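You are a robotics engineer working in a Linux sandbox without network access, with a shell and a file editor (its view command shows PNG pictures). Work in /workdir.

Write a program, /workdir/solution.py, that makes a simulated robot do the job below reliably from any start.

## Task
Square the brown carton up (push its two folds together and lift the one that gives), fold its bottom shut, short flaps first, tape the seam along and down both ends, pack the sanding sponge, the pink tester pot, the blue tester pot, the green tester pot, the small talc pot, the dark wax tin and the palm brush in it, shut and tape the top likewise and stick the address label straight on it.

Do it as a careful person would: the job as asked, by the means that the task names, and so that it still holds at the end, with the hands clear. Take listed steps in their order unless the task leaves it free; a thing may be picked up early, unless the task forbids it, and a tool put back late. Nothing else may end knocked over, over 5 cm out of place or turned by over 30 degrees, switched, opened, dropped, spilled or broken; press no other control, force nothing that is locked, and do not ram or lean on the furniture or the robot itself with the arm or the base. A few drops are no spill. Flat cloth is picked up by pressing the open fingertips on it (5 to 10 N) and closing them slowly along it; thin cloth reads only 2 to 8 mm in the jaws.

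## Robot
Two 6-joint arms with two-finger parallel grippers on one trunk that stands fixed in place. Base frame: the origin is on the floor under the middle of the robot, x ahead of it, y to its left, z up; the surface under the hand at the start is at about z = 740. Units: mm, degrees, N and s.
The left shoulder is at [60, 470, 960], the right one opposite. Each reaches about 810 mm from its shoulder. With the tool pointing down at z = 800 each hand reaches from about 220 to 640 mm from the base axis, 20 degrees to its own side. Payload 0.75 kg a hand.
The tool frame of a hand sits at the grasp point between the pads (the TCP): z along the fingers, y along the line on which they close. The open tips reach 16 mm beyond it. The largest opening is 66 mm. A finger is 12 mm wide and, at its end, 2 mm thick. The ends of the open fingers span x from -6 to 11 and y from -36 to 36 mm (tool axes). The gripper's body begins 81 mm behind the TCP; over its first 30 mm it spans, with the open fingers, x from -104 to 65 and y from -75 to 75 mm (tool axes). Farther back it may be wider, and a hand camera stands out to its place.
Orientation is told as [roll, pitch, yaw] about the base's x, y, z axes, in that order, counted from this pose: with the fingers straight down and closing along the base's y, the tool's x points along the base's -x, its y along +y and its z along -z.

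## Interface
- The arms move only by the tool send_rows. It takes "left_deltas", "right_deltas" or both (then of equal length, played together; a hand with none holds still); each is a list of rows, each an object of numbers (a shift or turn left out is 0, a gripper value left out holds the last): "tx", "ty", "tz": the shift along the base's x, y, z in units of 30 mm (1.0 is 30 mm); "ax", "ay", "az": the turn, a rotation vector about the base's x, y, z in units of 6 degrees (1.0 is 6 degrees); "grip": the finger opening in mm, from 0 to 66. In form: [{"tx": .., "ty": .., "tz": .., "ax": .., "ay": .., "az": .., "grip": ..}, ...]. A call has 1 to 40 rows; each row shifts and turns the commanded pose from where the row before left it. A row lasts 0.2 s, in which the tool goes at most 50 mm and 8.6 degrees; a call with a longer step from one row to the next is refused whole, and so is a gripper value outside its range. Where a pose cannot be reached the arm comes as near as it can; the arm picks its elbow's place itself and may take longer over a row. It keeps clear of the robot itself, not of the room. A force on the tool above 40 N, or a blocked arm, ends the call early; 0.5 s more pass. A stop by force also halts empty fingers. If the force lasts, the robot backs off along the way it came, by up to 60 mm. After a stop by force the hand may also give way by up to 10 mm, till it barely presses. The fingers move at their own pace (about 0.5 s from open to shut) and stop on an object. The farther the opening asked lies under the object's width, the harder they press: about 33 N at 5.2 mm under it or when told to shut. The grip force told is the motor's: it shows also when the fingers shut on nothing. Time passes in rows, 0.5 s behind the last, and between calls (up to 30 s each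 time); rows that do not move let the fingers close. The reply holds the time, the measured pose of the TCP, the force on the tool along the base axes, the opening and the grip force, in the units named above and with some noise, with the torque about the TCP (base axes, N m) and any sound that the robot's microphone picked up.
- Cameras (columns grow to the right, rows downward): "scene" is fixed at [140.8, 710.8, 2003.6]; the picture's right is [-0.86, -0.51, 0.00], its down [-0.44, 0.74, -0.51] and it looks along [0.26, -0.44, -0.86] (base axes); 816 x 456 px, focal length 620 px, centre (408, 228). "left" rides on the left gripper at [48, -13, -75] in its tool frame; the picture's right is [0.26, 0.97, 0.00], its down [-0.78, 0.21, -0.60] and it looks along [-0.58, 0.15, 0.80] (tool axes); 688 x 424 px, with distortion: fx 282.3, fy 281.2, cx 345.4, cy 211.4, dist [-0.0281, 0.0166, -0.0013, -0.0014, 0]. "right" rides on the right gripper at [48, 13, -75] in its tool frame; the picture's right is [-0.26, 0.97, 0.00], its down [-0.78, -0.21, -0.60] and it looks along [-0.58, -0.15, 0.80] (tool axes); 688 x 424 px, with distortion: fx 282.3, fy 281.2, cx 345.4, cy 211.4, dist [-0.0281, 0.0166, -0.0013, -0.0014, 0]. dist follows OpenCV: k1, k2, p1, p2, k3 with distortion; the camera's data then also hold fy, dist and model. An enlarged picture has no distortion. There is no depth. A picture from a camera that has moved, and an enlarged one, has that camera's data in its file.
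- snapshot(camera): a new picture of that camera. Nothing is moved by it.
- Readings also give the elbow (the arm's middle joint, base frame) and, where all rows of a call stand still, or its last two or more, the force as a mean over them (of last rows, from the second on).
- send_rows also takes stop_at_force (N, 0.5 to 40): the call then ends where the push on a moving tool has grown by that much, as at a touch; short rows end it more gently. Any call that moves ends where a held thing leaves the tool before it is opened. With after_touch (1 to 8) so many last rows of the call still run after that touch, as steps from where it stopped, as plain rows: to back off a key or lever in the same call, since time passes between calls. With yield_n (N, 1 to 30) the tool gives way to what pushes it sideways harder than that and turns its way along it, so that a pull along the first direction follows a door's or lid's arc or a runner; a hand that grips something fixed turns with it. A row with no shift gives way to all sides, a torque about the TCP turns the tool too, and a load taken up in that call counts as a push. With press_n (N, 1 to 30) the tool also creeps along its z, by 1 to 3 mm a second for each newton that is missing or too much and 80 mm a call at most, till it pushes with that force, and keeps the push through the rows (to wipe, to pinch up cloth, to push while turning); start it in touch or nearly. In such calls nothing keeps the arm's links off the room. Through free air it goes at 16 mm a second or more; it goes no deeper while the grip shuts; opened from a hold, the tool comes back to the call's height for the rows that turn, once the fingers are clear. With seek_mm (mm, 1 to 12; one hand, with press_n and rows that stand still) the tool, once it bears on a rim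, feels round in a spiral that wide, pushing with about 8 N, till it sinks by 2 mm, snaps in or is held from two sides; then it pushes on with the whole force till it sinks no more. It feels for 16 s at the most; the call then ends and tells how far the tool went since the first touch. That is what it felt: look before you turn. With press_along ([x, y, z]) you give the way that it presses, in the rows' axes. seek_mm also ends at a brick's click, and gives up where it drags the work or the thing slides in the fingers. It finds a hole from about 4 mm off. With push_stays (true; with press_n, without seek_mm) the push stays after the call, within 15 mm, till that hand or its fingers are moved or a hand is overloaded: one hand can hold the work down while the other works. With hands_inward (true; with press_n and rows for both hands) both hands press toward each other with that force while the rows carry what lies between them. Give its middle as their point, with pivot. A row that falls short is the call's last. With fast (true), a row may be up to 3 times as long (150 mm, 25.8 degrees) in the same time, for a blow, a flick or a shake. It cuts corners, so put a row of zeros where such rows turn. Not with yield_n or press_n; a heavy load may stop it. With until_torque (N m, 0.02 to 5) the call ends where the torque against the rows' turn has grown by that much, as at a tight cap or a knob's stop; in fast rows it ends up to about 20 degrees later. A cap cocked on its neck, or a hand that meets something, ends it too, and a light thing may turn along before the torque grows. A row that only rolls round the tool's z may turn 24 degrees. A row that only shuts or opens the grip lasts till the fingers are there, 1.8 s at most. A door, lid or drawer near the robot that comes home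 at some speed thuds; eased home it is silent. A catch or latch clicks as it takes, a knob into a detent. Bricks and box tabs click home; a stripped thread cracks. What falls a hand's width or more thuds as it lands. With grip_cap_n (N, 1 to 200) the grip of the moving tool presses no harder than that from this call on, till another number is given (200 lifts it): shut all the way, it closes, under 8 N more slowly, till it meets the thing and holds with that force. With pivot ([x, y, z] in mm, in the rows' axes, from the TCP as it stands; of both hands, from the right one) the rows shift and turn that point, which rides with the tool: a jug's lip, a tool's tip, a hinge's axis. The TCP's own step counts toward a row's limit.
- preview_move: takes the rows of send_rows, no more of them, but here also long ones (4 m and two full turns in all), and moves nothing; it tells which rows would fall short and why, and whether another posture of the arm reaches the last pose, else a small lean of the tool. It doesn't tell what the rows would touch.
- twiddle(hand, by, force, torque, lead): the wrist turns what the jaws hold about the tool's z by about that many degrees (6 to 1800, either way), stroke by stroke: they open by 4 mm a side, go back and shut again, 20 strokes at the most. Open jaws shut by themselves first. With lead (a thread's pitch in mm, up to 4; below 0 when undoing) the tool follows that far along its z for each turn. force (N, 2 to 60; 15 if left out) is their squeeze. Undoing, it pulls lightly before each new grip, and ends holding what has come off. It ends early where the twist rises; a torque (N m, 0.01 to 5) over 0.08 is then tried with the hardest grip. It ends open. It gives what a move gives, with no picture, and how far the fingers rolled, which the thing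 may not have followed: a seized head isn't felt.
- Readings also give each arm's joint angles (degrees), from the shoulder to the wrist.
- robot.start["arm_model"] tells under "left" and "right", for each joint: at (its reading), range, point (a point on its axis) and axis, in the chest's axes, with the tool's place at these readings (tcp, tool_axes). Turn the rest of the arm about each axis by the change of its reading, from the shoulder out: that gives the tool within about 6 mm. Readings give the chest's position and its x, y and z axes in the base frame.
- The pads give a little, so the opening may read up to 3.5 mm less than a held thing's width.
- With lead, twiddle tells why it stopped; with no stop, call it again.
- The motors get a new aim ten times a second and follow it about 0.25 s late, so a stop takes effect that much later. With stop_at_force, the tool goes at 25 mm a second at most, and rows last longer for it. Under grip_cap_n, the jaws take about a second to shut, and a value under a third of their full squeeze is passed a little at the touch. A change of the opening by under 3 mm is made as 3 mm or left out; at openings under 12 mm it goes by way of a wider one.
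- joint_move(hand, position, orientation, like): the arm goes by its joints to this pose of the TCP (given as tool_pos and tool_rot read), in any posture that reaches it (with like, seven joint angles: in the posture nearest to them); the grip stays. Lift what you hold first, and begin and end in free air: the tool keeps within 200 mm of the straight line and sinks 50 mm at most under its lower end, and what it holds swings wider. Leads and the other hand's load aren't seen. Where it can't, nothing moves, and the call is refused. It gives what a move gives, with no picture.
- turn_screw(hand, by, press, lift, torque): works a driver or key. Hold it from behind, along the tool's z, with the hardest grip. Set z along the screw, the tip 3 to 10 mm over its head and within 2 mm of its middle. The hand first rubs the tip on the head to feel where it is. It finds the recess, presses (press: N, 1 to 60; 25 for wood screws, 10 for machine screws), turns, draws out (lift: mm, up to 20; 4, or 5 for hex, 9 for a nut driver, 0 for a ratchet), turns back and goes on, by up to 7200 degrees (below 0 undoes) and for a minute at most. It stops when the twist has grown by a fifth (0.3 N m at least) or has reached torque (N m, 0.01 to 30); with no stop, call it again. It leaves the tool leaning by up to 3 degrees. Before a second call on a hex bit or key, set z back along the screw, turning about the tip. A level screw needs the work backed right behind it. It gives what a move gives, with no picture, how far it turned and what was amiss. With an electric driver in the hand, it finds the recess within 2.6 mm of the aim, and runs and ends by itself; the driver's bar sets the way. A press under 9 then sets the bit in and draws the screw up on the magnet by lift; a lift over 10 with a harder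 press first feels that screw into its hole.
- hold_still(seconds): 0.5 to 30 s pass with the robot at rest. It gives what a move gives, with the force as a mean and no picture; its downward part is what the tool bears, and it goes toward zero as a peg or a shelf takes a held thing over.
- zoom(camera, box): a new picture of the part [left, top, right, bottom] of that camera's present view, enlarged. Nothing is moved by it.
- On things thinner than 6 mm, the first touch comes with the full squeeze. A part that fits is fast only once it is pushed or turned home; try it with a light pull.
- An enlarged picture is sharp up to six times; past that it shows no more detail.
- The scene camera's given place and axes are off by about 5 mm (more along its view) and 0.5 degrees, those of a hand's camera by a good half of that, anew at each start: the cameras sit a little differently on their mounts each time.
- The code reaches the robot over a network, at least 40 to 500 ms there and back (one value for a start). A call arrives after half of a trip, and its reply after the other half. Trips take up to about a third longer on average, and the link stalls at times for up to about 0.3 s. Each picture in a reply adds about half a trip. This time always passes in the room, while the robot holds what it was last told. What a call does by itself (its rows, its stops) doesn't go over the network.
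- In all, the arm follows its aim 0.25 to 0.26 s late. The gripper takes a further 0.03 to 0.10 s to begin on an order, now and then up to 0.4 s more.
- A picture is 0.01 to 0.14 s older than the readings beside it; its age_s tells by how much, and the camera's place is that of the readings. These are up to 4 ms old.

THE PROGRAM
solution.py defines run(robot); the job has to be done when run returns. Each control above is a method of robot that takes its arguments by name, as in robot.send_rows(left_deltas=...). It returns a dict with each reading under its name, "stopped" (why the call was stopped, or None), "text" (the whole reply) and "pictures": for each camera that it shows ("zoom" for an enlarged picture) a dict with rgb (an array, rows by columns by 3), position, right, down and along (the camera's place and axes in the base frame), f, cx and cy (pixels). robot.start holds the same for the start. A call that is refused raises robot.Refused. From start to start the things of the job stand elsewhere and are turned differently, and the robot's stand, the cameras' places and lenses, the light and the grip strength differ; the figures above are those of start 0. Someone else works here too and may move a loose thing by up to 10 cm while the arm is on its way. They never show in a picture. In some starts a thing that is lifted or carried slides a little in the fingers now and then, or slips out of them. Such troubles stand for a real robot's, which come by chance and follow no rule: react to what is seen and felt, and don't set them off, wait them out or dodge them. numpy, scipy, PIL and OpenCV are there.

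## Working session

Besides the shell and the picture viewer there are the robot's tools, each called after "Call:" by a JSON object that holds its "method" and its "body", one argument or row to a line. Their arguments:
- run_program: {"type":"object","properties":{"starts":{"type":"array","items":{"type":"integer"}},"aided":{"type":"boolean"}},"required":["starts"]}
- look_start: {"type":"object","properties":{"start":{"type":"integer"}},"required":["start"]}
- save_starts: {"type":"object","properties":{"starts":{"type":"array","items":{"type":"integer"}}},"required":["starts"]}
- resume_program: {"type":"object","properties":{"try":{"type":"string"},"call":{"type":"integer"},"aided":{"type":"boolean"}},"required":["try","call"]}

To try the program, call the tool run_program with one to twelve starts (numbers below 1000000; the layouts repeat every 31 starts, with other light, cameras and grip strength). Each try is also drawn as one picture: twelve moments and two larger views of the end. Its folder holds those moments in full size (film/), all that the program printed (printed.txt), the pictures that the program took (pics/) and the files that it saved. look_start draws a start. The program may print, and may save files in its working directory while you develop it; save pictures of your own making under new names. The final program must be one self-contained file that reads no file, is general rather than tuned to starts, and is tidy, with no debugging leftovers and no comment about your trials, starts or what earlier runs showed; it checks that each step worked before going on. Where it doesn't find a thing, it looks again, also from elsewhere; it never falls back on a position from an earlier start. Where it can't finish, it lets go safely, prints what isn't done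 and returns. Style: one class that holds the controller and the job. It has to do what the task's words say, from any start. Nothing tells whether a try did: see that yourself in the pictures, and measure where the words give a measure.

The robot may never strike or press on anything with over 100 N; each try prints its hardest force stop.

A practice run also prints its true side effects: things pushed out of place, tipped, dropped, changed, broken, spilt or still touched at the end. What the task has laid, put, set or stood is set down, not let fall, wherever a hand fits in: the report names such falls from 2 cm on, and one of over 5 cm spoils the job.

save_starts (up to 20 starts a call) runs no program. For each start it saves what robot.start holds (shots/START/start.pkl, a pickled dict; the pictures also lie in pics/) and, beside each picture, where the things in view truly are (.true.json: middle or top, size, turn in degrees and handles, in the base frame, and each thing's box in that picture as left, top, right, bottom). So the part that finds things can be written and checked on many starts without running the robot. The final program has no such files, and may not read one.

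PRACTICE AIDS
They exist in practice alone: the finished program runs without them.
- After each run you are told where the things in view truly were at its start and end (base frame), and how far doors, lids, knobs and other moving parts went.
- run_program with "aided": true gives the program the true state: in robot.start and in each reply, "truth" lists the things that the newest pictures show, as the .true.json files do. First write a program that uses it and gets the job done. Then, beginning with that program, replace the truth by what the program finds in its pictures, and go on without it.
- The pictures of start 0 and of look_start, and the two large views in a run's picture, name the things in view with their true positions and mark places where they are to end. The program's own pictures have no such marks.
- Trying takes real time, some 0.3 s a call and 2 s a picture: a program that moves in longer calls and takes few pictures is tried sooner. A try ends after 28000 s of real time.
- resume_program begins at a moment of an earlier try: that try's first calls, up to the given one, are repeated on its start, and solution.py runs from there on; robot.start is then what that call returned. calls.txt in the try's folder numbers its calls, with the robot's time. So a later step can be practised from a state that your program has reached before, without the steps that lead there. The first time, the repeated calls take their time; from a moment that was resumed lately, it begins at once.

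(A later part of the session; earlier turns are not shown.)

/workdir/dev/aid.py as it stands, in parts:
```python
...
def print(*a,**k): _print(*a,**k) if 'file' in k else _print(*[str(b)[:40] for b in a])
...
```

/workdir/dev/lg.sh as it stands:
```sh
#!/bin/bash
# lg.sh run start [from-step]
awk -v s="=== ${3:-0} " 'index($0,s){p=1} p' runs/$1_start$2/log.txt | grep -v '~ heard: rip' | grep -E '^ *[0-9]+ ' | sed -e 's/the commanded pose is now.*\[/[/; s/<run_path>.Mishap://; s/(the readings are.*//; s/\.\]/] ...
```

```bash
cd /workdir && for s in 0 4 6 19 3 11; do echo "=== $s"; for st in 4 15; do awk -v s="=== $st " 'index($0,s){p=1} p' runs/083_start$s/log.txt | awk '/past roller/{p=1} /off roller/{if(p)exit} p' | sed -e 's/\.\]/]/g; s/\. / /g; s/  */ /g; s/\[ /[/g' | cut -c1-70 | tr '\n' ';'; echo; done; done
```

```text
=== 0
 425 past roller [-138 0 14] err [1 0 1] F [8 -14 -9]; 428 ~ heard: rip; 431 below roller [-128 4 -14] err [2 4 -4] F [-16 17 -3] p72 c [-7 -8; 431 ~ heard: rip; 438 down roller [-119 3 -65] err [1 3 -6] F [-16 16 -5] p73 c [-5 -10; 445 ~ heard: snap;
1087 past roller [-140 0 19] err [-1 0 1] F [5 -10 -5];1091 ~ heard: rip;1092 below roller [-133 1 -10] err [2 1 -6] F [-13 14 -6] p160 c [2 -8;1092 ~ heard: rip, snap, rip;1098 down roller [-128 -0 -60] err [3 -0 -6] F [-14 13 -7] p161 c [4 -;1105 ~ heard: snap;
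=== 4
 513 past roller [-139 0 8] err [1 0 -4] F [-8 13 -1]; 518 ~ heard: rip; 520 below roller [-133 3 -3] err [2 3 7] F [-17 15 -1] p77 c [-1 5 -3; 520 ~ heard: rip; 526 down roller [-120 2 -67] err [6 2 -3] F [-15 14 -5] p78 c [-2 -2 ; 526 ~ heard: snap;
1166 past roller [-137 1 12] err [3 1 -1] F [-5 8 -3];1171 ~ heard: rip;1173 below roller [-131 2 -8] err [4 2 2] F [-14 12 -4] p154 c [-3 5 -;1173 ~ heard: rip;1176 ~ heard: snap, rip;1180 down roller [-122 -0 -74] err [4 -0 -6] F [-14 12 -8] p155 c [-5 ;1180 ~ heard: snap;
=== 6
 518 past roller [-138 0 10] err [1 0 -2] F [-10 10 -5]; 525 ~ heard: rip; 526 below roller [-129 2 -15] err [2 2 -5] F [-18 11 -5] p77 c [-8 -1; 526 ~ heard: rip; 532 down roller [-125 1 -64] err [2 1 -4] F [-19 9 -5] p78 c [-6 -2 2; 532 ~ heard: snap;
1208 past roller [-139 -1 12] err [1 -1 -1] F [-2 1 -2];1213 ~ heard: rip;1215 below roller [-133 -1 -16] err [3 -1 -6] F [-15 10 -9] p163 c [-7;1215 ~ heard: rip, snap, rip;1221 down roller [-129 -1 -67] err [3 -1 -7] F [-14 10 -8] p164 c [-5 ;1221 ~ heard: snap;
=== 19
 606 past roller [-140 -1 15] err [-0 -1 1] F [9 -12 -7]; 609 ~ heard: rip; 611 below roller [-137 2 -15] err [-1 2 -7] F [-15 14 -4] p83 c [3 2 ; 611 ~ heard: rip; 617 down roller [-131 2 -66] err [0 2 -8] F [-18 14 -6] p84 c [4 1 -6; 624 ~ heard: snap;
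1309 past roller [-139 0 11] err [0 0 -2] F [6 -11 -4];1314 ~ heard: rip;1316 below roller [-137 -1 -16] err [-2 -1 -7] F [-15 14 -8] p165 c [3;1316 ~ heard: rip, snap, rip;1322 down roller [-130 0 -66] err [1 0 -7] F [-14 13 -8] p166 c [2 -1 ;1322 ~ heard: snap;
=== 3
 463 past roller [-140 -0 14] err [-1 -0 1] F [9 -12 -7]; 469 ~ heard: rip; 471 below roller [-128 5 -13] err [1 5 -3] F [-18 15 -4] p67 c [-4 -2; 471 ~ heard: rip; 477 down roller [-124 5 -62] err [2 5 -2] F [-16 14 -5] p68 c [-4 -3 ; 477 ~ heard: snap;
1116 past roller [-139 0 13] err [0 0 1] F [7 -12 -5];1120 ~ heard: rip;1123 below roller [-129 1 -15] err [1 1 -5] F [-13 13 -8] p148 c [-3 -;1123 ~ heard: rip, snap, rip;1129 down roller [-123 -0 -66] err [1 -0 -6] F [-12 11 -8] p149 c [-3 ;1129 ~ heard: snap;
=== 11
 489 past roller [-139 -0 15] err [1 -0 2] F [4 -4 -5]; 495 ~ heard: rip; 496 below roller [-129 4 -12] err [1 4 -2] F [-18 16 -4] p73 c [-4 -4; 496 ~ heard: rip; 504 down roller [-120 4 -63] err [0 4 -3] F [-16 14 -5] p74 c [-2 -6 ; 512 ~ heard: snap;
1187 past roller [-139 1 13] err [0 1 1] F [1 -4 -2];1194 ~ heard: rip;1197 below roller [-116 2 -19] err [-1 2 -9] F [-13 14 -7] p158 c [-2 ;1197 ~ heard: rip, snap, rip;1203 down roller [-113 3 -69] err [-2 3 -9] F [-13 12 -7] p159 c [-2 -;1211 ~ heard: snap;
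```

```bash
cd /workdir && cat dev/at.py; python3 dev/at.py -c 3 -w 600 083_0:160,161,162,163,164,165 && cat src/d_find.py | sed -n 1,176p | grep -n "def tape_seen" -A22
```

```text
"""at.py [-c n] [-w px] run_start:p[,p..] ... : montage of the pictures with these log numbers"""
import sys,os,glob; sys.path.insert(0,'dev'); from mont import mont
a=sys.argv[1:]; c=3; w=600
while a[0][0]=='-':
    if a[0]=='-c': c=int(a[1])
    else: w=int(a[1])
    a=a[2:]
F=[]
for k in a:
    r,ts=k.split(':'); L=[f for f in sorted(glob.glob('runs/'+r.replace('_','_start')+'/pics/*.png')) if '/000_' not in f]
    F+=[L[int(t)-1] for t in ts.split(',')]
mont(F,'tmp/m.png',c,w)
162:def tape_seen(views, carton):
163-    """How much more orange than the card beside it the seam is, and the middle of either end; nan for what no view shows."""
164-    top, (u, v) = carton.rim + 3.5 * EZ, level_axes(carton.yaw)
165-    faces = [(EZ, top + np.outer(np.linspace(-110, 110, 12), u))]
166-    faces += [(end * u, top + end * CORNER[0] * u - np.outer(np.linspace(14, 36, 6), EZ)) for end in (-1, 1)]
167-    found = []
168-    for normal, points in faces:
169-        gains = []
170-        for view in views:
171-            strip, *beside = (brownness(sample(view.rgb, project(view, points + aside * v))) for aside in (0, -55, 55))
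172-            shown = np.minimum(strip, np.max(beside, axis=0)) > 0.08
173-            if unit(view.eye - points[0]) @ normal > 0.2 and shown.mean() > 0.6:
174-                gains.append(np.median((strip - np.max(beside, axis=0))[shown]))
175-        found.append(max(gains, default=np.nan))
176-    return np.array(found)
```

View /workdir/tmp/m.png

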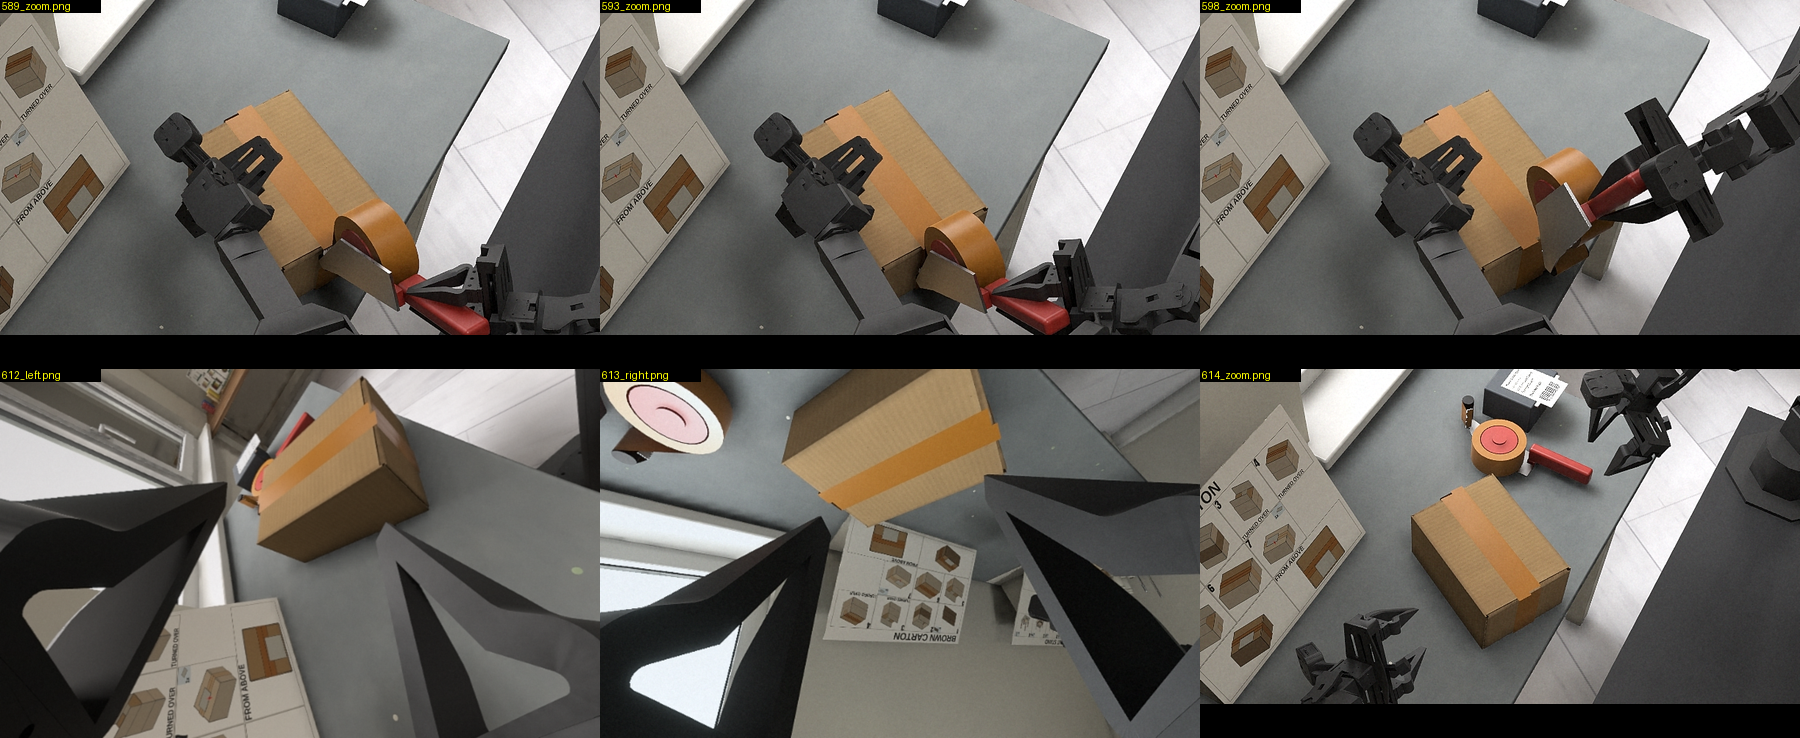

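```bash
cd /workdir && python3 - <<'E'
from PIL import Image
import glob
def crop(f,box,k=4):
    im=Image.open(f); print(f,im.size); w,h=im.size
    b=[int(box[0]*w),int(box[1]*h),int(box[2]*w),int(box[3]*h)]
    return im.crop(b).resize((700,int(700*(b[3]-b[1])/(b[2]-b[0]))),Image.LANCZOS)
a=crop('runs/083_start0/pics/614_zoom.png',(.42,.5,.68,.9))
b=crop('runs/083_start0/pics/612_left.png',(.5,0,.78,.45))
M=Image.new('RGB',(1400,max(a.size[1],b.size[1]))); M.paste(a,(0,0)); M.paste(b,(700,0)); M.save('tmp/m.png')
E
```

```text
runs/083_start0/pics/614_zoom.png (816, 456)
runs/083_start0/pics/612_left.png (688, 424)
```

View /workdir/tmp/m.png

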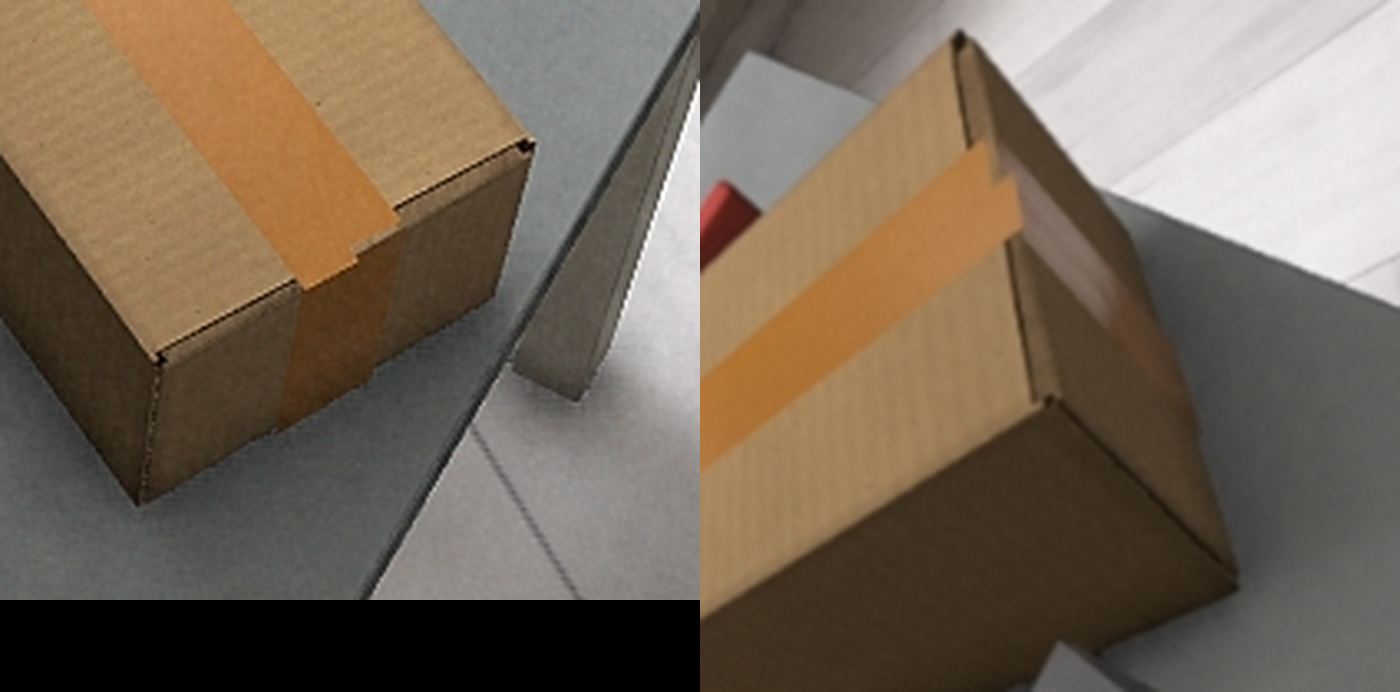

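```bash
cd /workdir && echo ==9; dev/lg.sh 083 9 15 | cut -c1-220; echo ==13; dev/lg.sh 083 13 12 | cut -c1-220 | head -40; echo ==11;  dev/lg.sh 083 11 13 | cut -c1-220 | head -22; echo ==0;  dev/lg.sh 083 0 8 | cut -c1-220 | head -14
```

```text
==9
 853 === 15 shut and tape the top: call 448 real 1113 cpu 25
 861 approach v26 [378 18] -95 sk 93 [-23 -25 -17 -18] sh 0.39 | [376 17 798] yaw -95 V+ tilt 0 th 88 ft-18 bt-17 lt-23 rt-23
 898 tucked l [385 102 797] err [-2 -6 2] F [-1 -1 2] gap 40.0 r [370 -68 795] err [-2 6 -1] F [-2 -0 1] gap 39.9
 898 >> in p129 [376 17 797] yaw -95 V+ tilt 0 th 88 lb90 lt150 rb90 rt150
 907 find v27 [379 17] -95 sk 94 [92 55 -19 -15] sh 0.41 | [376 17 797] yaw -95 V+ tilt 0 th 88 ft-18 bt-17 lt92 rt92
 907 >> trouble p133 [376 17 797] yaw -95 V+ tilt 0 th 88 ft-18 bt-17 lt92 rt92
 907 !! LET GO a short flap has sprung up again ['seal', 'tuck_short_flaps']
 914 find v28 [379 17] -95 sk 94 [94 55 -19 -16] sh 0.44 | [376 17 797] yaw -95 V+ tilt 0 th 88 ft-18 bt-17 lt92 rt92
 922 approach v29 [379 17] -95 sk 92 [94 55 -18 -15] sh 0.32 | [376 17 797] yaw -95 V+ tilt 0 th 88 ft-18 bt-17 lt92 rt92
 958 tucked l [384 102 796] err [-3 -6 1] F [-2 0 2] gap 40.0 r [370 -69 795] err [-2 5 -0] F [-1 -1 2] gap 39.9
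 958 >> in p140 [376 17 797] yaw -95 V+ tilt 0 th 88 lb90 lt150 rb90 rt150
 968 find v30 [379 17] -95 sk 94 [93 90 -19 -14] sh 0.40 | [376 17 797] yaw -95 V+ tilt 0 th 88 ft-18 bt-17 lt92 rt92
 974 approach v31 [380 17] -95 sk 92 [93 91 -19 -16] sh 0.28 | [376 17 797] yaw -95 V+ tilt 0 th 88 ft-18 bt-17 lt92 rt92
 981 pinched l [471 53 880] err [-6 -1 -6] F [-4 2 1] gap 2.6 r [282 -33 903] err [4 -0 2] F [-3 -6 0] gap 2.8
 981 taping spot 440 10 -30 19.47
 987 >> carried p147 [445 12 800] yaw -30 V+ tilt 2 th 88 lt92 rt92
 989 !! limit right [37 53.9 19.8 20 113.1 73.8] ['seal', 'shut_long_flaps', 'take_long_flaps', 'move']
1003 >> pressed p148 [448 10 801] yaw -30 V+ tilt 3 th 88 ft-4 bt90 lt92 rt91
1016 >> shut p149 [445 10 797] yaw -28 V+ tilt 0 th 88 ft90 bt90 lb90 lt92 rt96
1016 shut l [404 35 857] err [3 3 -0] F [-6 12 30] gap 27.7 r [456 -64 933] err [0 -2 -4] F [15 12 -1] gap 0.0
1021 find v32 [448 10] -28 sk 93 [90 91 92 91] sh 0.39 | [446 10 797] yaw -28 V+ tilt 0 th 88 ft90 bt90 lb90 lt92 rt96
1021 --- gun: call 514
1027 tape gun [607 -268] 2 sc 0.39 err [5 -2] 2.0
1034 gun r [434 -238 747] err [3 2 3] F [-4 -1 6] gap 21.8
1046 gauge [-7.1 -1.6 5.7 -1.4 -2.2 0.7] [0.2 0.3 0.3]
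1046 gauged roller [166 13 -48] err [1 -0 -1] F [-11 -16 -7] p157 c [-1 1 5] tilt 0 [445 9 797] yaw -28 V+ tilt 0 th 88 ft90 bt90 lb90 lt92
1050 !! stopped stopped in row 2 (right hand): the force on the tool passed its limit at 40 N 
1051 !! stopped stopped in row 9 (right hand): the force on the tool passed its limit at 40 N 
1053 >> trouble p158 [445 9 797] yaw -28 V+ tilt 0 th 88 ft90 bt90 lb90 lt92
1053 !! LET GO stopped in row 9 (right hand): the force on the tool passed its limit at 40 N 
1053 !! stopped stopped in row 7 (right hand): the force on the tool passed its limit at 40 N 
1055 !! stopped stopped in row 7 (right hand): the force on the tool passed its limit at 40 N 
1066 find v34 [450 8] -28 sk 93 [90 88 85 57] sh 0.51 | [446 8 797] yaw -28 V+ tilt 0 th 88 ft53 bb90 bt54 lt92 rt92
1070 approach v35 [451 5] -28 sk 92 [90 90 89 58] sh 0.44 | [446 9 797] yaw -28 V+ tilt 0 th 88 ft53 bb90 bt54 lb90 lt92 rt92
1078 >> shut p164 [446 6 797] yaw -28 V+ tilt 0 th 88 ft90 bt90 lb90 lt92 rt92
1078 shut l [409 31 857] err [-1 1 -0] F [-3 5 34] gap 27.7 r [334 -131 1088] err [1 1 26] F [4 4 1] gap 65.8
1079 find v36 [449 6] -27 sk 93 [90 90 93 90] sh 0.35 | [446 6 797] yaw -28 V+ tilt 0 th 88 ft90 bt90 lb90 lt92 rt92
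1079 --- gun: call 556
1088 "solution.py", line 1738, in seal
1088 END real 1488.97
==13
 757 === 12 pack the dark wax tin: call 386 real 994 cpu 24
 764 dark wax tin [477 428] 0 sc 0.62 err [1 -1] 
 771 dark wax tin l [476 429 857] err [-0 1 0] F [0 0 -7] gap 52.8
 772 find v24 [388 21] -94 sk 91 [-28 -25 -16 -17] sh 0.37 | [386 19 798] yaw -94 V+ tilt 0 th 88 bt-16 lt-24 rt-24
 790 placed l [435 -66 772] err [6 -0 7] F [-7 9 7] gap 52.8
 796 in p120: sanding(94,-38,760 t0 y180.0) pink(18,-61,765 t0) blue(14,54,766 t0) green(18,5,767 t5) small(-20,-29,768 t6) dark(88,53,760 t0)
 796 === 13 pack the palm brush: call 407 real 1039 cpu 25
 803 palm brush [579 454] 0 sc 0.86 err [-5 -4] 
 814 palm brush l [578 453 871] err [-1 1 -3] F [0 -0 -5] gap 0.0
 822 palm brush [595 452] 0 sc 0.74 err [-4 -2] 
 822 >> trouble p125 [389 18 798] yaw -95 V+ tilt 0 th 88 ft-18 bt-16 rt-24
 822 !! LET GO the palm brush is not in the hand ['pack', 'pick', 'check_held']
 830 find v25 [391 18] -95 sk 93 [-27 -24 -16 -17] sh 0.42 | [389 19 798] yaw -95 V+ tilt 0 th 88 ft-18 bt-16 lt-24 rt-24
 837 palm brush [593 450] 0 sc 0.84 err [-6 -4] 
 845 palm brush l [593 452 870] err [-1 0 -4] F [0 -0 -5] gap 0.0
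 854 palm brush [607 450] 0 sc 0.72 err [-6 -3] 
 854 >> trouble p133 [389 18 798] yaw -95 V+ tilt 0 th 88 ft-18 bt-16 rt-24
 854 !! LET GO the palm brush is not in the hand ['pack', 'pick', 'check_held']
 862 find v26 [391 18] -95 sk 93 [-27 -24 -16 -17] sh 0.44 | [389 19 798] yaw -95 V+ tilt 0 th 88 ft-18 bt-16 lt-24 rt-24
 869 palm brush [607 450] 0 sc 0.85 err [-6 -3] 
 877 palm brush l [606 450 870] err [-0 0 -4] F [0 0 -6] gap 0.0
 886 palm brush [621 452] 0 sc 0.75 err [-4 -1] 
 886 >> trouble p141 [388 18 798] yaw -94 V+ tilt 0 th 88 bt-16 rt-24
 886 !! LET GO the palm brush is not in the hand ['pack', 'pick', 'check_held']
 894 find v27 [391 18] -95 sk 93 [-27 -24 -16 -17] sh 0.43 | [389 19 798] yaw -95 V+ tilt 0 th 88 ft-18 bt-16 lt-24 rt-24
 901 palm brush [619 450] 0 sc 0.85 err [-6 -3] 
 911 palm brush l [619 451 869] err [-1 -1 -5] F [2 0 -5] gap 0.0
 920 palm brush [635 452] 0 sc 0.71 err [-5 -1] 
 920 >> trouble p149 [389 18 798] yaw -95 V+ tilt 0 th 88 ft-18 bt-16 rt-24
 920 !! LET GO the palm brush is not in the hand ['pack', 'pick', 'check_held']
 928 find v28 [391 18] -95 sk 93 [-27 -24 -16 -17] sh 0.41 | [389 19 798] yaw -95 V+ tilt 0 th 88 ft-18 bt-16 lt-24 rt-24
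 935 palm brush [633 450] 0 sc 0.84 err [-7 -3] 
 942 palm brush l [633 451 869] err [-2 -1 -5] F [2 1 -5] gap 0.0
 951 palm brush [649 452] 0 sc 0.69 err [-5 -0] 
 951 >> trouble p157 [389 18 798] yaw -95 V+ tilt 0 th 88 ft-18 bt-16 rt-24
 951 !! LET GO the palm brush is not in the hand ['pack', 'pick', 'check_held']
 956 st
 956 END real 1211.36
==11
 895 === 13 pack the palm brush: call 418 real 1136 cpu 25
 902 palm brush [644 331] 0 sc 0.84 err [-5 -2] 
 914 palm brush l [637 333 868] err [-1 2 -6] F [3 0 -4] gap 0.0
 923 palm brush [656 325] 0 sc 0.64 err [-4 -0] 
 923 >> trouble p122 [388 13 798] yaw -95 V+ tilt 0 th 88 ft-21 bt-17 rt-24
 923 !! LET GO the palm brush is not in the hand ['pack', 'pick', 'check_held']
 933 find v25 [389 13] -95 sk 93 [-23 -24 -17 -22] sh 0.46 | [388 13 798] yaw -95 V+ tilt 0 th 88 ft-21 bt-17 lt-24 rt-24
 939 palm brush [654 323] 0 sc 0.80 err [-6 -2] 
 947 palm brush l [654 326 867] err [-3 0 -7] F [3 -1 -6] gap 33.5
 948 find v26 [389 13] -95 sk 93 [-24 -24 -17 -22] sh 0.58 | [388 13 798] yaw -95 V+ tilt 0 th 88 ft-21 bt-17 rt-24
 961 placed l [419 29 776] err [2 1 1] F [-3 6 2] gap 33.5
 968 in p129: sanding(93,-39,760 t0 y-179.0) pink(18,-64,766 t0) blue(18,61,767 t6) green(24,1,768 t7) small(-22,-35,768 t6) dark(84,52,760 t0) palm(-16,33,765 t0)
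 968 === 14 make room for the flaps: call 460 real 1213 cpu 26
 970 find v27 [389 13] -95 sk 93 [-24 -24 -17 -21] sh 0.45 | [388 13 798] yaw -95 V+ tilt 0 th 88 ft-21 bt-17 lt-24 rt-24
 984 in p132: sanding(93,-39,760 t0 y-179.0) pink(18,-64,766 t0) blue(18,61,767 t6) green(28,8,768 t8) small(-9,-25,765 t0) dark(84,52,760 t0) palm(-16,33,765 t0)
 988 find v28 [389 13] -95 sk 93 [-23 -24 -17 -21] sh 0.51 | [388 13 798] yaw -95 V+ tilt 0 th 88 ft-21 bt-17 lt-24 rt-24
 988 === 15 shut and tape the top: call 472 real 1237 cpu 27
 997 approach v29 [388 14] -95 sk 91 [-24 -23 -16 -22] sh 0.38 | [387 13 798] yaw -95 V+ tilt 0 th 88 ft-21 bt-17 lt-24 rt-24
1037 tucked l [395 99 798] err [-3 -5 2] F [-2 -0 3] gap 39.6 r [380 -72 800] err [-1 6 4] F [-1 -1 2] gap 40.0
1037 >> in p139 [388 13 797] yaw -95 V+ tilt 0 th 88 lb90 lt148 rb90 rt150
1047 find v30 [389 13] -95 sk 93 [92 91 -17 -22] sh 0.46 | [388 13 797] yaw -95 V+ tilt 0 th 88 ft-21 bt-17 lt90 rt92
1054 approach v31 [389 16] -95 sk 92 [92 94 -17 -21] sh 0.40 | [388 13 797] yaw -95 V+ tilt 0 th 88 ft-21 bt-17 lt90 rt92
==0
 618 === 8 pack the pink tester pot: call 293 real 839 cpu 22
 625 pink tester pot [480 457] 0 sc 0.90 err [5 3] 
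 632 !! stopped stopped in row 5 (left hand): the held thing left the tool; the commanded pose is now the measured one
 636 pink tester pot l [485 460 882] err [5 2 7] F [1 -0 -6] gap 0.0
 647 pink tester pot [462 469] 0 sc 0.74 err [1 -2] 
 647 >> trouble p101 [378 16 798] yaw -96 V+ tilt 0 th 88 ft-19 bt-16 lt-23 rt-23
 647 !! LET GO the pink tester pot is not in the hand ['pack', 'pick', 'check_held']
 658 find v20 [380 15] -96 sk 93 [-25 -25 -16 -18] sh 0.44 | [378 16 798] yaw -96 V+ tilt 0 th 88 ft-19 bt-16 lt-23 rt-23
 667 pink tester pot [466 473] 0 sc 0.88 err [5 2] 
 676 pink tester pot l [463 475 875] err [-2 1 -0] F [0 0 -5] gap 42.5
 677 find v21 [380 17] -96 sk 91 [-26 -25 -16 -18] sh 0.51 | [376 16 798] yaw -94 V+ tilt 0 th 90 bt-16 rt-23
 690 placed l [331 4 776] err [-1 2 -3] F [0 2 2] gap 42.5
 696 in p108: sanding(95,-40,760 t0 y174.0) pink(17,-63,765 t0)
 696 === 9 pack the blue tester pot: call 338 real 929 cpu 23
```

```bash
cd /workdir && cat src/s_pack.py; ls runs/083_start0 | head -80 | tr '\n' ' '
```

```text
    # ---- Packing ----

    def spread_flaps(self):
        """Bends all four flaps of the upright carton outward to a funnel."""
        spot = self.carry_by_short_flaps()

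        def both(fold, radius=50.0):
            return {hand: short_flap_grip(spot, -90, hand, fold, -20, radius) for hand in HANDS}

        self.move(both(-25), both(-50), step=10, rest=15)
        self.move(both(-24), step=10)
        self.grip(left=30, right=30)
        self.move(both(-24, 120), step=20)
        self.expect(folds=np.array([-24.0, -24.0, *self.carton.folds[2:]]))
        self.bend_long_flaps_out(55)

    def grasp_for(self, name, leans):
        """The left hand's best pose on one of the goods, with a lean among the given ones, and how easy it is."""
        good, found = GOODS[name], self.goods[name]

        def rated(turned, lean):
            tip = found.place - BITE * EZ + heading(turned) * (SPONGE_OFFSET if good.hue is None else 0)
            frame = tilted(heading(turned), heading(turned + 90), lean, 0, 1)
            fingers = tip + np.outer([-38, 38], frame[:, 1])
            room = min(self.room_at(fingers, name).min(), block_distance(fingers, self.blocks["carton"]).min() + 4)
            ease = self.ease("left", [backed((tip + 40 * EZ, frame), 60), (tip, frame)], 0, ("goods", "carton", "arm"))
            body = self.clearance({"left": postures("left", (tip, frame))[0]}, "goods", "arm")
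            return 0.5 * min(ease, 50) + 2 * min(room, 20) - 0.5 * abs(lean - leans[0]) + 3 * min(ease - 20, body, 0), ease, (tip, frame)

        turns = (found.yaw, found.yaw + 180) if good.hue is None else range(0, 360, 15)
        return max((rated(turned, lean) for turned in turns for lean in leans), key=lambda rating: rating[0])[1:]

    def pick(self, name, leans):
        """Lifts one of the goods with the left hand; gives its foot as seen from the fingertips."""
        good = GOODS[name]
        for tolerance in (22 if good.banded else 10, 22, 22):
            _, grasp = self.grasp_for(name, leans)
            if margin(postures("left", grasp)[0]) < 0:
                raise Mishap(f"the {name} is out of reach")
            self.swing({"left": backed(shifted(grasp, 40 * EZ), 40)}, {"left": 66})
            self.move({"left": shifted(grasp, 42 * EZ)})
            seen = spot_good(name, [self.view("left")], self.goods[name].place, 60, self.may_hold_goods)
            self.dev_found(name, seen)
            if norm(seen.place - self.goods[name].place) < tolerance and seen.score > 0.2:
                break
            self.shift(left=50 * EZ)
            self.find_good(name)
        else:
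            raise Mishap(f"the {name} is not where it seems to be")
        if good.banded:
            across, off = grasp[1][:, 1], seen.place - self.goods[name].place
            off = off if grasp[1][2, 2] < -0.85 else across * (off @ across)
            grasp, self.goods[name] = shifted(grasp, off), self.goods[name]._replace(place=self.goods[name].place + off)
        self.move({"left": shifted(grasp, 27 * EZ)})
        self.settle("left")
        self.move({"left": grasp}, step=10)
        self.settle("left", tries=1)
        self.grip(18, left=0)
        tip, tool = self.pose("left")
        hold = tool.T @ (at_height(self.goods[name].place, TABLE) - tip) * [1, 0, 1]
        self.carried["left"] = [np.array([[*(hold + tool.T @ EZ * good.height / 2), 54.0 if good.hue is None else 36.0]])]
        self.set_down = lambda: self.put_down(name, grasp)
        self.shift(left=110 * EZ)
        self.dev_rep(name, 'left')
        self.check_held(name)
        return hold

    def check_held(self, name):
        if self.gap("left") < 0.55 * GOODS[name].width:
            self.carried["left"], self.set_down = [], None
            self.find_good(name)
            raise Mishap(f"the {name} is not in the hand")

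    def put_down(self, name, grasp):
        """Stands what the left hand holds on the bench, with the hand at this pose."""
        self.set_down = None
        self.swing({"left": shifted(grasp, 90 * EZ)})
        self.move({"left": shifted(grasp, 14 * EZ)}, step=15)
        self.settle("left")
        self.move({"left": shifted(grasp, -2 * EZ)}, step=4, rest=1)
        self.grip(left=GOODS[name].width + 10)
        self.carried["left"] = []
        self.move({"left": shifted(grasp, 35 * EZ)}, {"left": backed(shifted(grasp, 60 * EZ), 40)}, step=12)

    def draw_nearer(self, name):
        """Slides one of the goods toward the left shoulder under the fingertips."""
        top = self.goods[name].place
        pull = unit(at_height(SHOULDER["left"] - top, 0))
        self.hover_to_dab(top)
        self.move(dab(top + 10 * EZ), step=15)
        self.settle("left", tries=1)
        self.move(dab(top - 2 * EZ, 5), dab(top - 2 * EZ + 70 * pull, 5), dab(top + 70 * pull + 90 * EZ), step=8)
        self.find_good(name)

    def relocate(self, name):
        """Moves one of the goods to a free place that the left hand reaches well."""
        leans = (10, -10, 25, -25, 38, -38, 50, -50)
        if GOODS[name].hue is None and self.grasp_for(name, leans)[0] < -8:
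            self.draw_nearer(name)
        self.pick(name, leans)
        found, (tip, frame) = self.goods[name], shifted(self.planned("left"), -110 * EZ)
        places = np.array([(x, y, found.place[2]) for x in np.arange(max(self.bench[0, 0] + 45, 235), self.bench[1, 0] - 75, 12)
                           for y in np.arange(self.bench[1, 1] - 500, self.bench[1, 1] - 25, 12)])
        options = []
        for spin in range(0, 360, 30):
            parts = discs(name, Found(places, found.yaw + spin, 0))
            room = np.min([np.minimum(self.room_at(middles, name), 3 * (self.out_of_the_way(middles) - radius) + 20 + radius) - radius
                           for middles, radius in parts], axis=0)
            worth = np.minimum(room, 34) - 0.05 * np.abs(np.linalg.norm((places - SHOULDER["left"])[:, :2], axis=1) - 340)
            for k in np.argsort(-worth)[:40:5]:
                pose = (places[k] + about_z(spin) @ (tip - found.place), about_z(spin) @ frame)
                fingers = pose[0] + np.outer([-1, 1], pose[1][:, 1]) * (GOODS[name].width / 2 + 10)
                ease = self.ease("left", [shifted(pose, 90 * EZ), pose], 0, ("goods", "arm"))
                options.append((worth[k] + 0.1 * min(ease, 50) + 3 * min(ease - 20, 0) + 2 * min(self.room_at(fingers, name).min() - 15, 0),
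                                Found(places[k], found.yaw + spin, found.score), pose))
        _, self.goods[name], pose = max(options, key=lambda option: option[0])
        self.dev_log('relocate', name, found.place, self.goods[name].place, _)
        self.put_down(name, pose)

    def pack(self, name):
        good = GOODS[name]
        leans = good.lean + np.array([0, -10, 10])
        if self.grasp_for(name, leans)[0] < 14:
            self.relocate(name)
        hold = self.pick(name, leans)
        self.find_carton(hands=("right",))
        rim, yaw = self.carton[:2]
        u, v = level_axes(yaw)
        camera, across = level_axes(yaw + good.camera)
        inward = across * (-1 if (good.place[0] * u + good.place[1] * v) @ across > 0 else 1)
        frame = tilted(camera, inward, good.lean, good.tilt, 1)

        def at(place, height):
            foot = at_height(rim + place[0] * u + place[1] * v, FLOOR + good.width / 2 * cos_sin(good.tilt)[1] + height)
            return {"left": (foot - frame @ hold, frame)}

        homeward = unit(at_height(SHOULDER["left"] - rim, 0))
        above = {"left": (at_height(at(good.entry, 110)["left"][0], 1000), turn(np.cross(EZ, homeward) * 15) @ frame)}
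        self.swing(above)
        self.check_held(name)
        self.move(at(good.entry, 110), at(good.entry, 60), step=18)
        self.settle("left", tries=1)
        self.move(at(good.entry, 7), step=10)
        self.move(at(good.place, 6), at(good.place, 1), step=6)
        self.dev_rep('placed', 'left')
        self.grip(left=good.width + 8)
        self.carried["left"], self.set_down = [], None
        del self.goods[name]
        self.move({"left": backed(at(good.place, 4)["left"], 30)}, step=8)
        self.move(at(good.entry, 110), above, step=18)
        self.dev_contents()

    def gather(self):
        """Pushes the tall goods together in the carton's middle with the open fingers."""
        self.find_carton(hands=("right",))
        u, v = level_axes(self.carton.yaw)

        def at(along, z, lean):
            return {"left": (at_height(self.carton.rim + along * u, z), tilted(u, v, lean, 0, -1))}

        self.swing(at(-10, 990, -15), {"left": 58})
        self.move(at(-30, 890, 0), at(-80, 825, 24), step=18)
        self.settle("left", tries=1)
        self.move(at(-84, 768, 26), at(-46, 768, 8), at(-56, 775, 12), step=7)
        self.move(at(-45, 830, 5), at(-30, 890, 0), at(-10, 990, -15), step=18)
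        self.dev_contents()
        self.find_carton()
cal.pkl calls.txt film film.png log.txt pics printed.txt solution.py state_1.pkl state_10.pkl state_11.pkl state_12.pkl state_13.pkl state_14.pkl state_15.pkl state_15g.pkl state_1p.pkl state_2.pkl state_3.pkl state_4.pkl state_4g.pkl state_5.pkl state_6.pkl state_7.pkl state_8.pkl state_9.pkl trace.txt v001_approach.pkl v002_find.pkl v003_approach.pkl v004_find.pkl v005_approach.pkl v006_find.pkl v007_approach.pkl v008_find.pkl v009_approach.pkl v010_find.pkl v011_approach.pkl v012_find.pkl v013_gauge.pkl v014_find.pkl v015_approach.pkl v016_find.pkl v017_approach.pkl v018_find.pkl v019_find.pkl v020_find.pkl v021_find.pkl v022_find.pkl v023_find.pkl v024_find.pkl v025_find.pkl v026_find.pkl v027_find.pkl v028_find.pkl v029_approach.pkl v030_find.pkl v031_approach.pkl v032_find.pkl v033_find.pkl v034_gauge.pkl v035_find.pkl v036_find.pkl v037_approach.pkl v038_find.pkl v039_find.pkl v040_gauge.pkl v041_find.pkl v042_find.pkl v043_approach.pkl v044_find.pkl v045_gauge.pkl v046_find.pkl v047_find.pkl v048_approach.pkl v049_find.pkl v050_find.pkl v051_gauge.pkl 
```

```bash
cd /workdir && awk '$2>=1034 && $2<=1066' runs/083_start9/trace.txt | cut -c1-210; tail -12 runs/083_start9/log.txt | cut -c1-200; echo; for s in 0 3 11; do grep -E "tape:" runs/083_start$s/trace.txt | awk '$2>1000' | head -9 | cut -c1-200; echo; done; python3 dev/at.py -c 3 -w 600 083_13:121,122,123,124 083_9:157,158
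```

```text
522 1034 grasp_gun/grip:915 n3 | r [434 -238 747] e[3 2 3] F[-4 -1 6] g22 
523 1037 take_gun/take_gun:1635 n12 | r [430 -272 894] e[-0 -2 -0] F[3  1 -11] g22 
524 1043 tape/swing:973 n26 | r [590 -105 1051] e[-2 -2 -6] F[14 6 -0] g22 
525 1045 seal/tape:1682 n4 | r [622 -56 993] e[-4 -3 -3] F[-16 -9 -7] g22 
526 1046 tape/settle:893 n1 | r [627 -54 995] e[1 -0 -1] F[-18 -9 -7] g22 
531 1048 seal/tape:1685 n2 | r [611 -49 962] e[2  1 -29] F[33 20 -7] g22 
532 1049 tape/settle:893 n1 | r [609 -49 957] e[-0  2 -34] F[27 16 -6] g22 
533 1050 tape/settle:893 n1 | r [611 -49 960] e[2  1 -31] F[27 15 -14] g22 
534 1051 seal/tape:1688 n9 | r [608 -50 954] e[13 -7 -37] F[-14 -7 -6] g22 stopped in row 2 (right hand): the force on the tool passed 
535 1053 seal/tape:1688 n24 | r [610 -48 961] e[15 -5 -30] F[-9 -6 -4] g22 stopped in row 9 (right hand): the force on the tool passed 
537 1055 return_gun/swing:973 n31 | r [606 -61 983] e[176 209 89] F[-17 -10 -8] g22 stopped in row 7 (right hand): the force on the tool passed 
538 1057 return_gun/swing:973 n40 | r [608 -62 980] e[177 208 86] F[-13 -7 -6] g22 stopped in row 7 (right hand): the force on the tool passed 
539 1059 <lambda>/grip:915 n3 | l [404 34 861] e[0 -1 2] F[1 -2 4] g52 | r [608 -63 980] e[1 -1 1] F[-4 -3 -1] g46 
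540 1061 let_go/<lambda>:2050 n6 | l [406 29 946] e[15 -13 45] F[6 -7 -3] g52 | r [592 -84 1034] e[1 3 20] F[1 0 -4] g46 
541 1063 let_go/<lambda>:2051 n6 | l [405  27 1098] e[15 -15 58] F[-8 10 -6] g52 | r [594 -86 1067] e[2 1 27] F[-16 -8 -6] g46 
542 1066 tour/swing:973 n15 | l [349 119 1112] e[15 -16 52] F[6 -7 4] g66 | r [335 -130 1088] e[2 1 26] F[5 7 3] g66 
  File "solution.py", line 2157, in take_gun
    def take_gun(s): s.dev_log('--- gun: call',s.calls); s.dev_mark(f'{s.number}g'); super().take_gun()
                                                                                     ~~~~~~~~~~~~~~~~^^
  File "solution.py", line 1631, in take_gun
    self.grasp_gun(GUN_HOLD)
    ~~~~~~~~~~~~~~^^^^^^^^^^
  File "solution.py", line 1590, in grasp_gun
    seen = fit_gun([self.view("right"), self.view("scene", self.blocks["roll"][0], 200)], self.blocks["roll"][0], self.gun.yaw)
                                                           ~~~~~~~~~~~^^^^^^^^
KeyError: 'roll'

1088 END real 1488.97

512 1044 seal/tape:1682 n4 | r [621 -115 992] e[-4 -0 -4] F[-14 -7 -6] g22 
518 1047 seal/tape:1685 n3 | r [609 -115 991] e[0 0 0] F[-17 -8 -7] g22 
519 1050 seal/tape:1688 n9 | r [590 -101 983] e[-4 6 -8] F[19 5 -4] g22 
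522 1058 seal/tape:1692 n22 | r [569 -91 1062] e[2 0 -8] F[22 12 3] g22 
525 1062 seal/tape:1696 n8 | r [563 -89 1057] e[-3 -1 2] F[-3 -3 -3] g22 
526 1065 seal/tape:1698 n13 | r [505 -55 1058] e[0 -3 1] F[9 5 11] g22 
528 1068 seal/tape:1702 n7 | l [411 -29 858] e[0 -1 1] F[3 -5 -2] g28 
529 1069 seal/tape:1703 n2 | l [411 -30 882] e[-0 -3 -0] F[1 -0 -5] g28 
530 1071 seal/tape:1704 n6 | l [463 10 883] e[2 -3 5] F[2 -1 3] g0 

493 1069 seal/tape:1682 n4 | r [623 -118 993] e[-5 0 -3] F[-14 -7 -6] g22 
500 1074 seal/tape:1685 n2 | r [616 -115 976] e[2 -1 -11] F[19 10 -5] g22 
503 1078 seal/tape:1688 n9 | r [598 -101 988] e[-2 5 1] F[10 0 -7] g22 
505 1085 seal/tape:1692 n23 | r [577 -90 1066] e[2 2 1] F[19 11 0] g22 
508 1090 seal/tape:1696 n8 | r [570 -87 1046] e[-4 1 -5] F[2 1 -2] g22 
509 1093 seal/tape:1698 n13 | r [513 -54 1043] e[1 -4 -9] F[10 7 8] g22 
511 1096 seal/tape:1702 n7 | l [414 -24 858] e[3 4 0] F[-2 7 -0] g28 
512 1097 seal/tape:1703 n2 | l [408 -29 874] e[-3 -2 -9] F[2 -2 -6] g28 
513 1099 seal/tape:1704 n6 | l [464 11 876] e[-1 -1 -2] F[-0 -1 3] g0 

530 1138 seal/tape:1682 n4 | r [621 -114 993] e[-8 1 -2] F[-16 -7 -4] g22 
536 1142 seal/tape:1685 n2 | r [618 -110 982] e[1  0 -11] F[21 10 -4] g22 
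538 1146 seal/tape:1688 n9 | r [597 -96 993] e[-5 7 -0] F[21 7 -4] g22 
542 1155 seal/tape:1692 n21 | r [575 -88 1073] e[3 -1 1] F[20 10 0] g22 
544 1159 seal/tape:1696 n8 | r [566 -82 1052] e[-4 2 -6] F[12 6 4] g22 
545 1162 seal/tape:1698 n13 | r [511 -53 1052] e[-0 -4 -6] F[9 6 8] g22 
547 1165 seal/tape:1702 n7 | l [417 -24 858] e[6 4 1] F[0 -0 -3] g28 
548 1166 seal/tape:1703 n2 | l [413 -29 882] e[2 -2 -1] F[1 -2 -6] g28 
549 1168 seal/tape:1704 n6 | l [467  8 883] e[4 -2 5] F[1 -1 3] g0 
```

View /workdir/tmp/m.png

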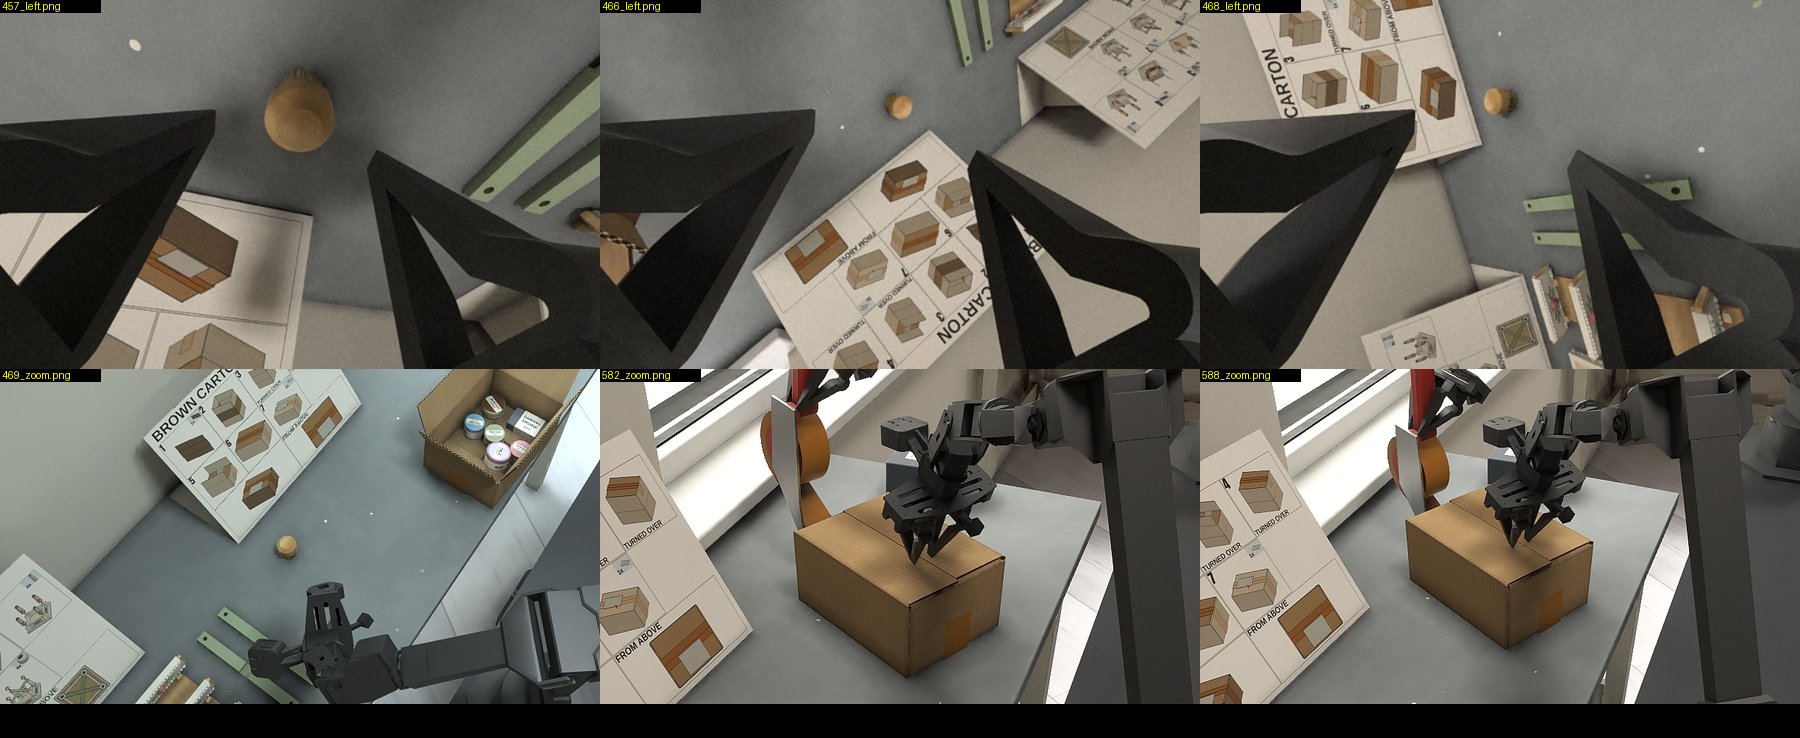

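```bash
cd /workdir && sed -n 524,540p runs/083_start9/calls.txt | cut -c1-420; cat runs/083_start9/pics/582_zoom.json | head -c 600; ls runs/083_start9/pics | sed -n '/^57[0-9]/p;/^58[0-9]/p' | tr '\n' ' '; sed -n 220,260p dev/aid.py; cat dev/mk.py
```

```text
524 1043.3 s send_rows
525 1044.8 s send_rows
526 1045.6 s send_rows
527 1045.8 s snapshot
528 1046.0 s snapshot
529 1046.2 s zoom
530 1046.4 s zoom
531 1047.7 s send_rows
532 1049.0 s send_rows
533 1049.9 s send_rows
534 1050.8 s send_rows
535 1053.2 s send_rows
536 1053.3 s zoom
537 1055.3 s send_rows
538 1057.3 s send_rows
539 1058.8 s send_rows
540 1061.0 s send_rows
{"position": [97.6, 932.3, 1422.3], "right": [-0.9289, -0.3704, 0.0], "down": [-0.24, 0.6019, -0.7617], "along": [0.2821, -0.7075, -0.648], "f": 1125.8, "cx": 394.1, "cy": 441.9, "age_s": 0.041}579_left.json 579_left.png 580_right.json 580_right.png 581_zoom.json 581_zoom.png 582_zoom.json 582_zoom.png 588_zoom.json 588_zoom.png """mk.py [last=N] [see=0] [from=run_start:tag,...] [exp=file]"""
import sys,glob,pickle,base64,ast
a=dict(k.split('=') for k in sys.argv[1:]); src=''.join(open(f).read() for f in sorted(glob.glob('src/[a-y]_*.py')))+open('dev/aid.py').read()
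states=None
if 'from' in a:
    S=[pickle.load(open('runs/%s/state_%s.pkl'%tuple(k.split(':')),'rb')) for k in a['from'].split(',')]; states=base64.b64encode(pickle.dumps(S)).decode()
    print([(k,s['calls']) for k,s in zip(a['from'].split(','),S)])
src+=f"\nSTATES={states!r}\nDev.LAST={a.get('last',99)}; Dev.SEE={a.get('see',1)}; Dev.MAXFAIL={a.get('fails',3)}\n"
src+=open(a['exp']).read() if 'exp' in a else "def run(robot):\n    x=Dev(robot,%s,STATES); x.FIRST=x.number\n    try: x.work()\n    except Exception: x.dev_log(traceback.format_exc()[-700:])\n    x.dev_log('END real',time.time()-x.t0)\n"%a.get('sec',3600)
ast.parse(src); open('solution.py','w').write(src)
```

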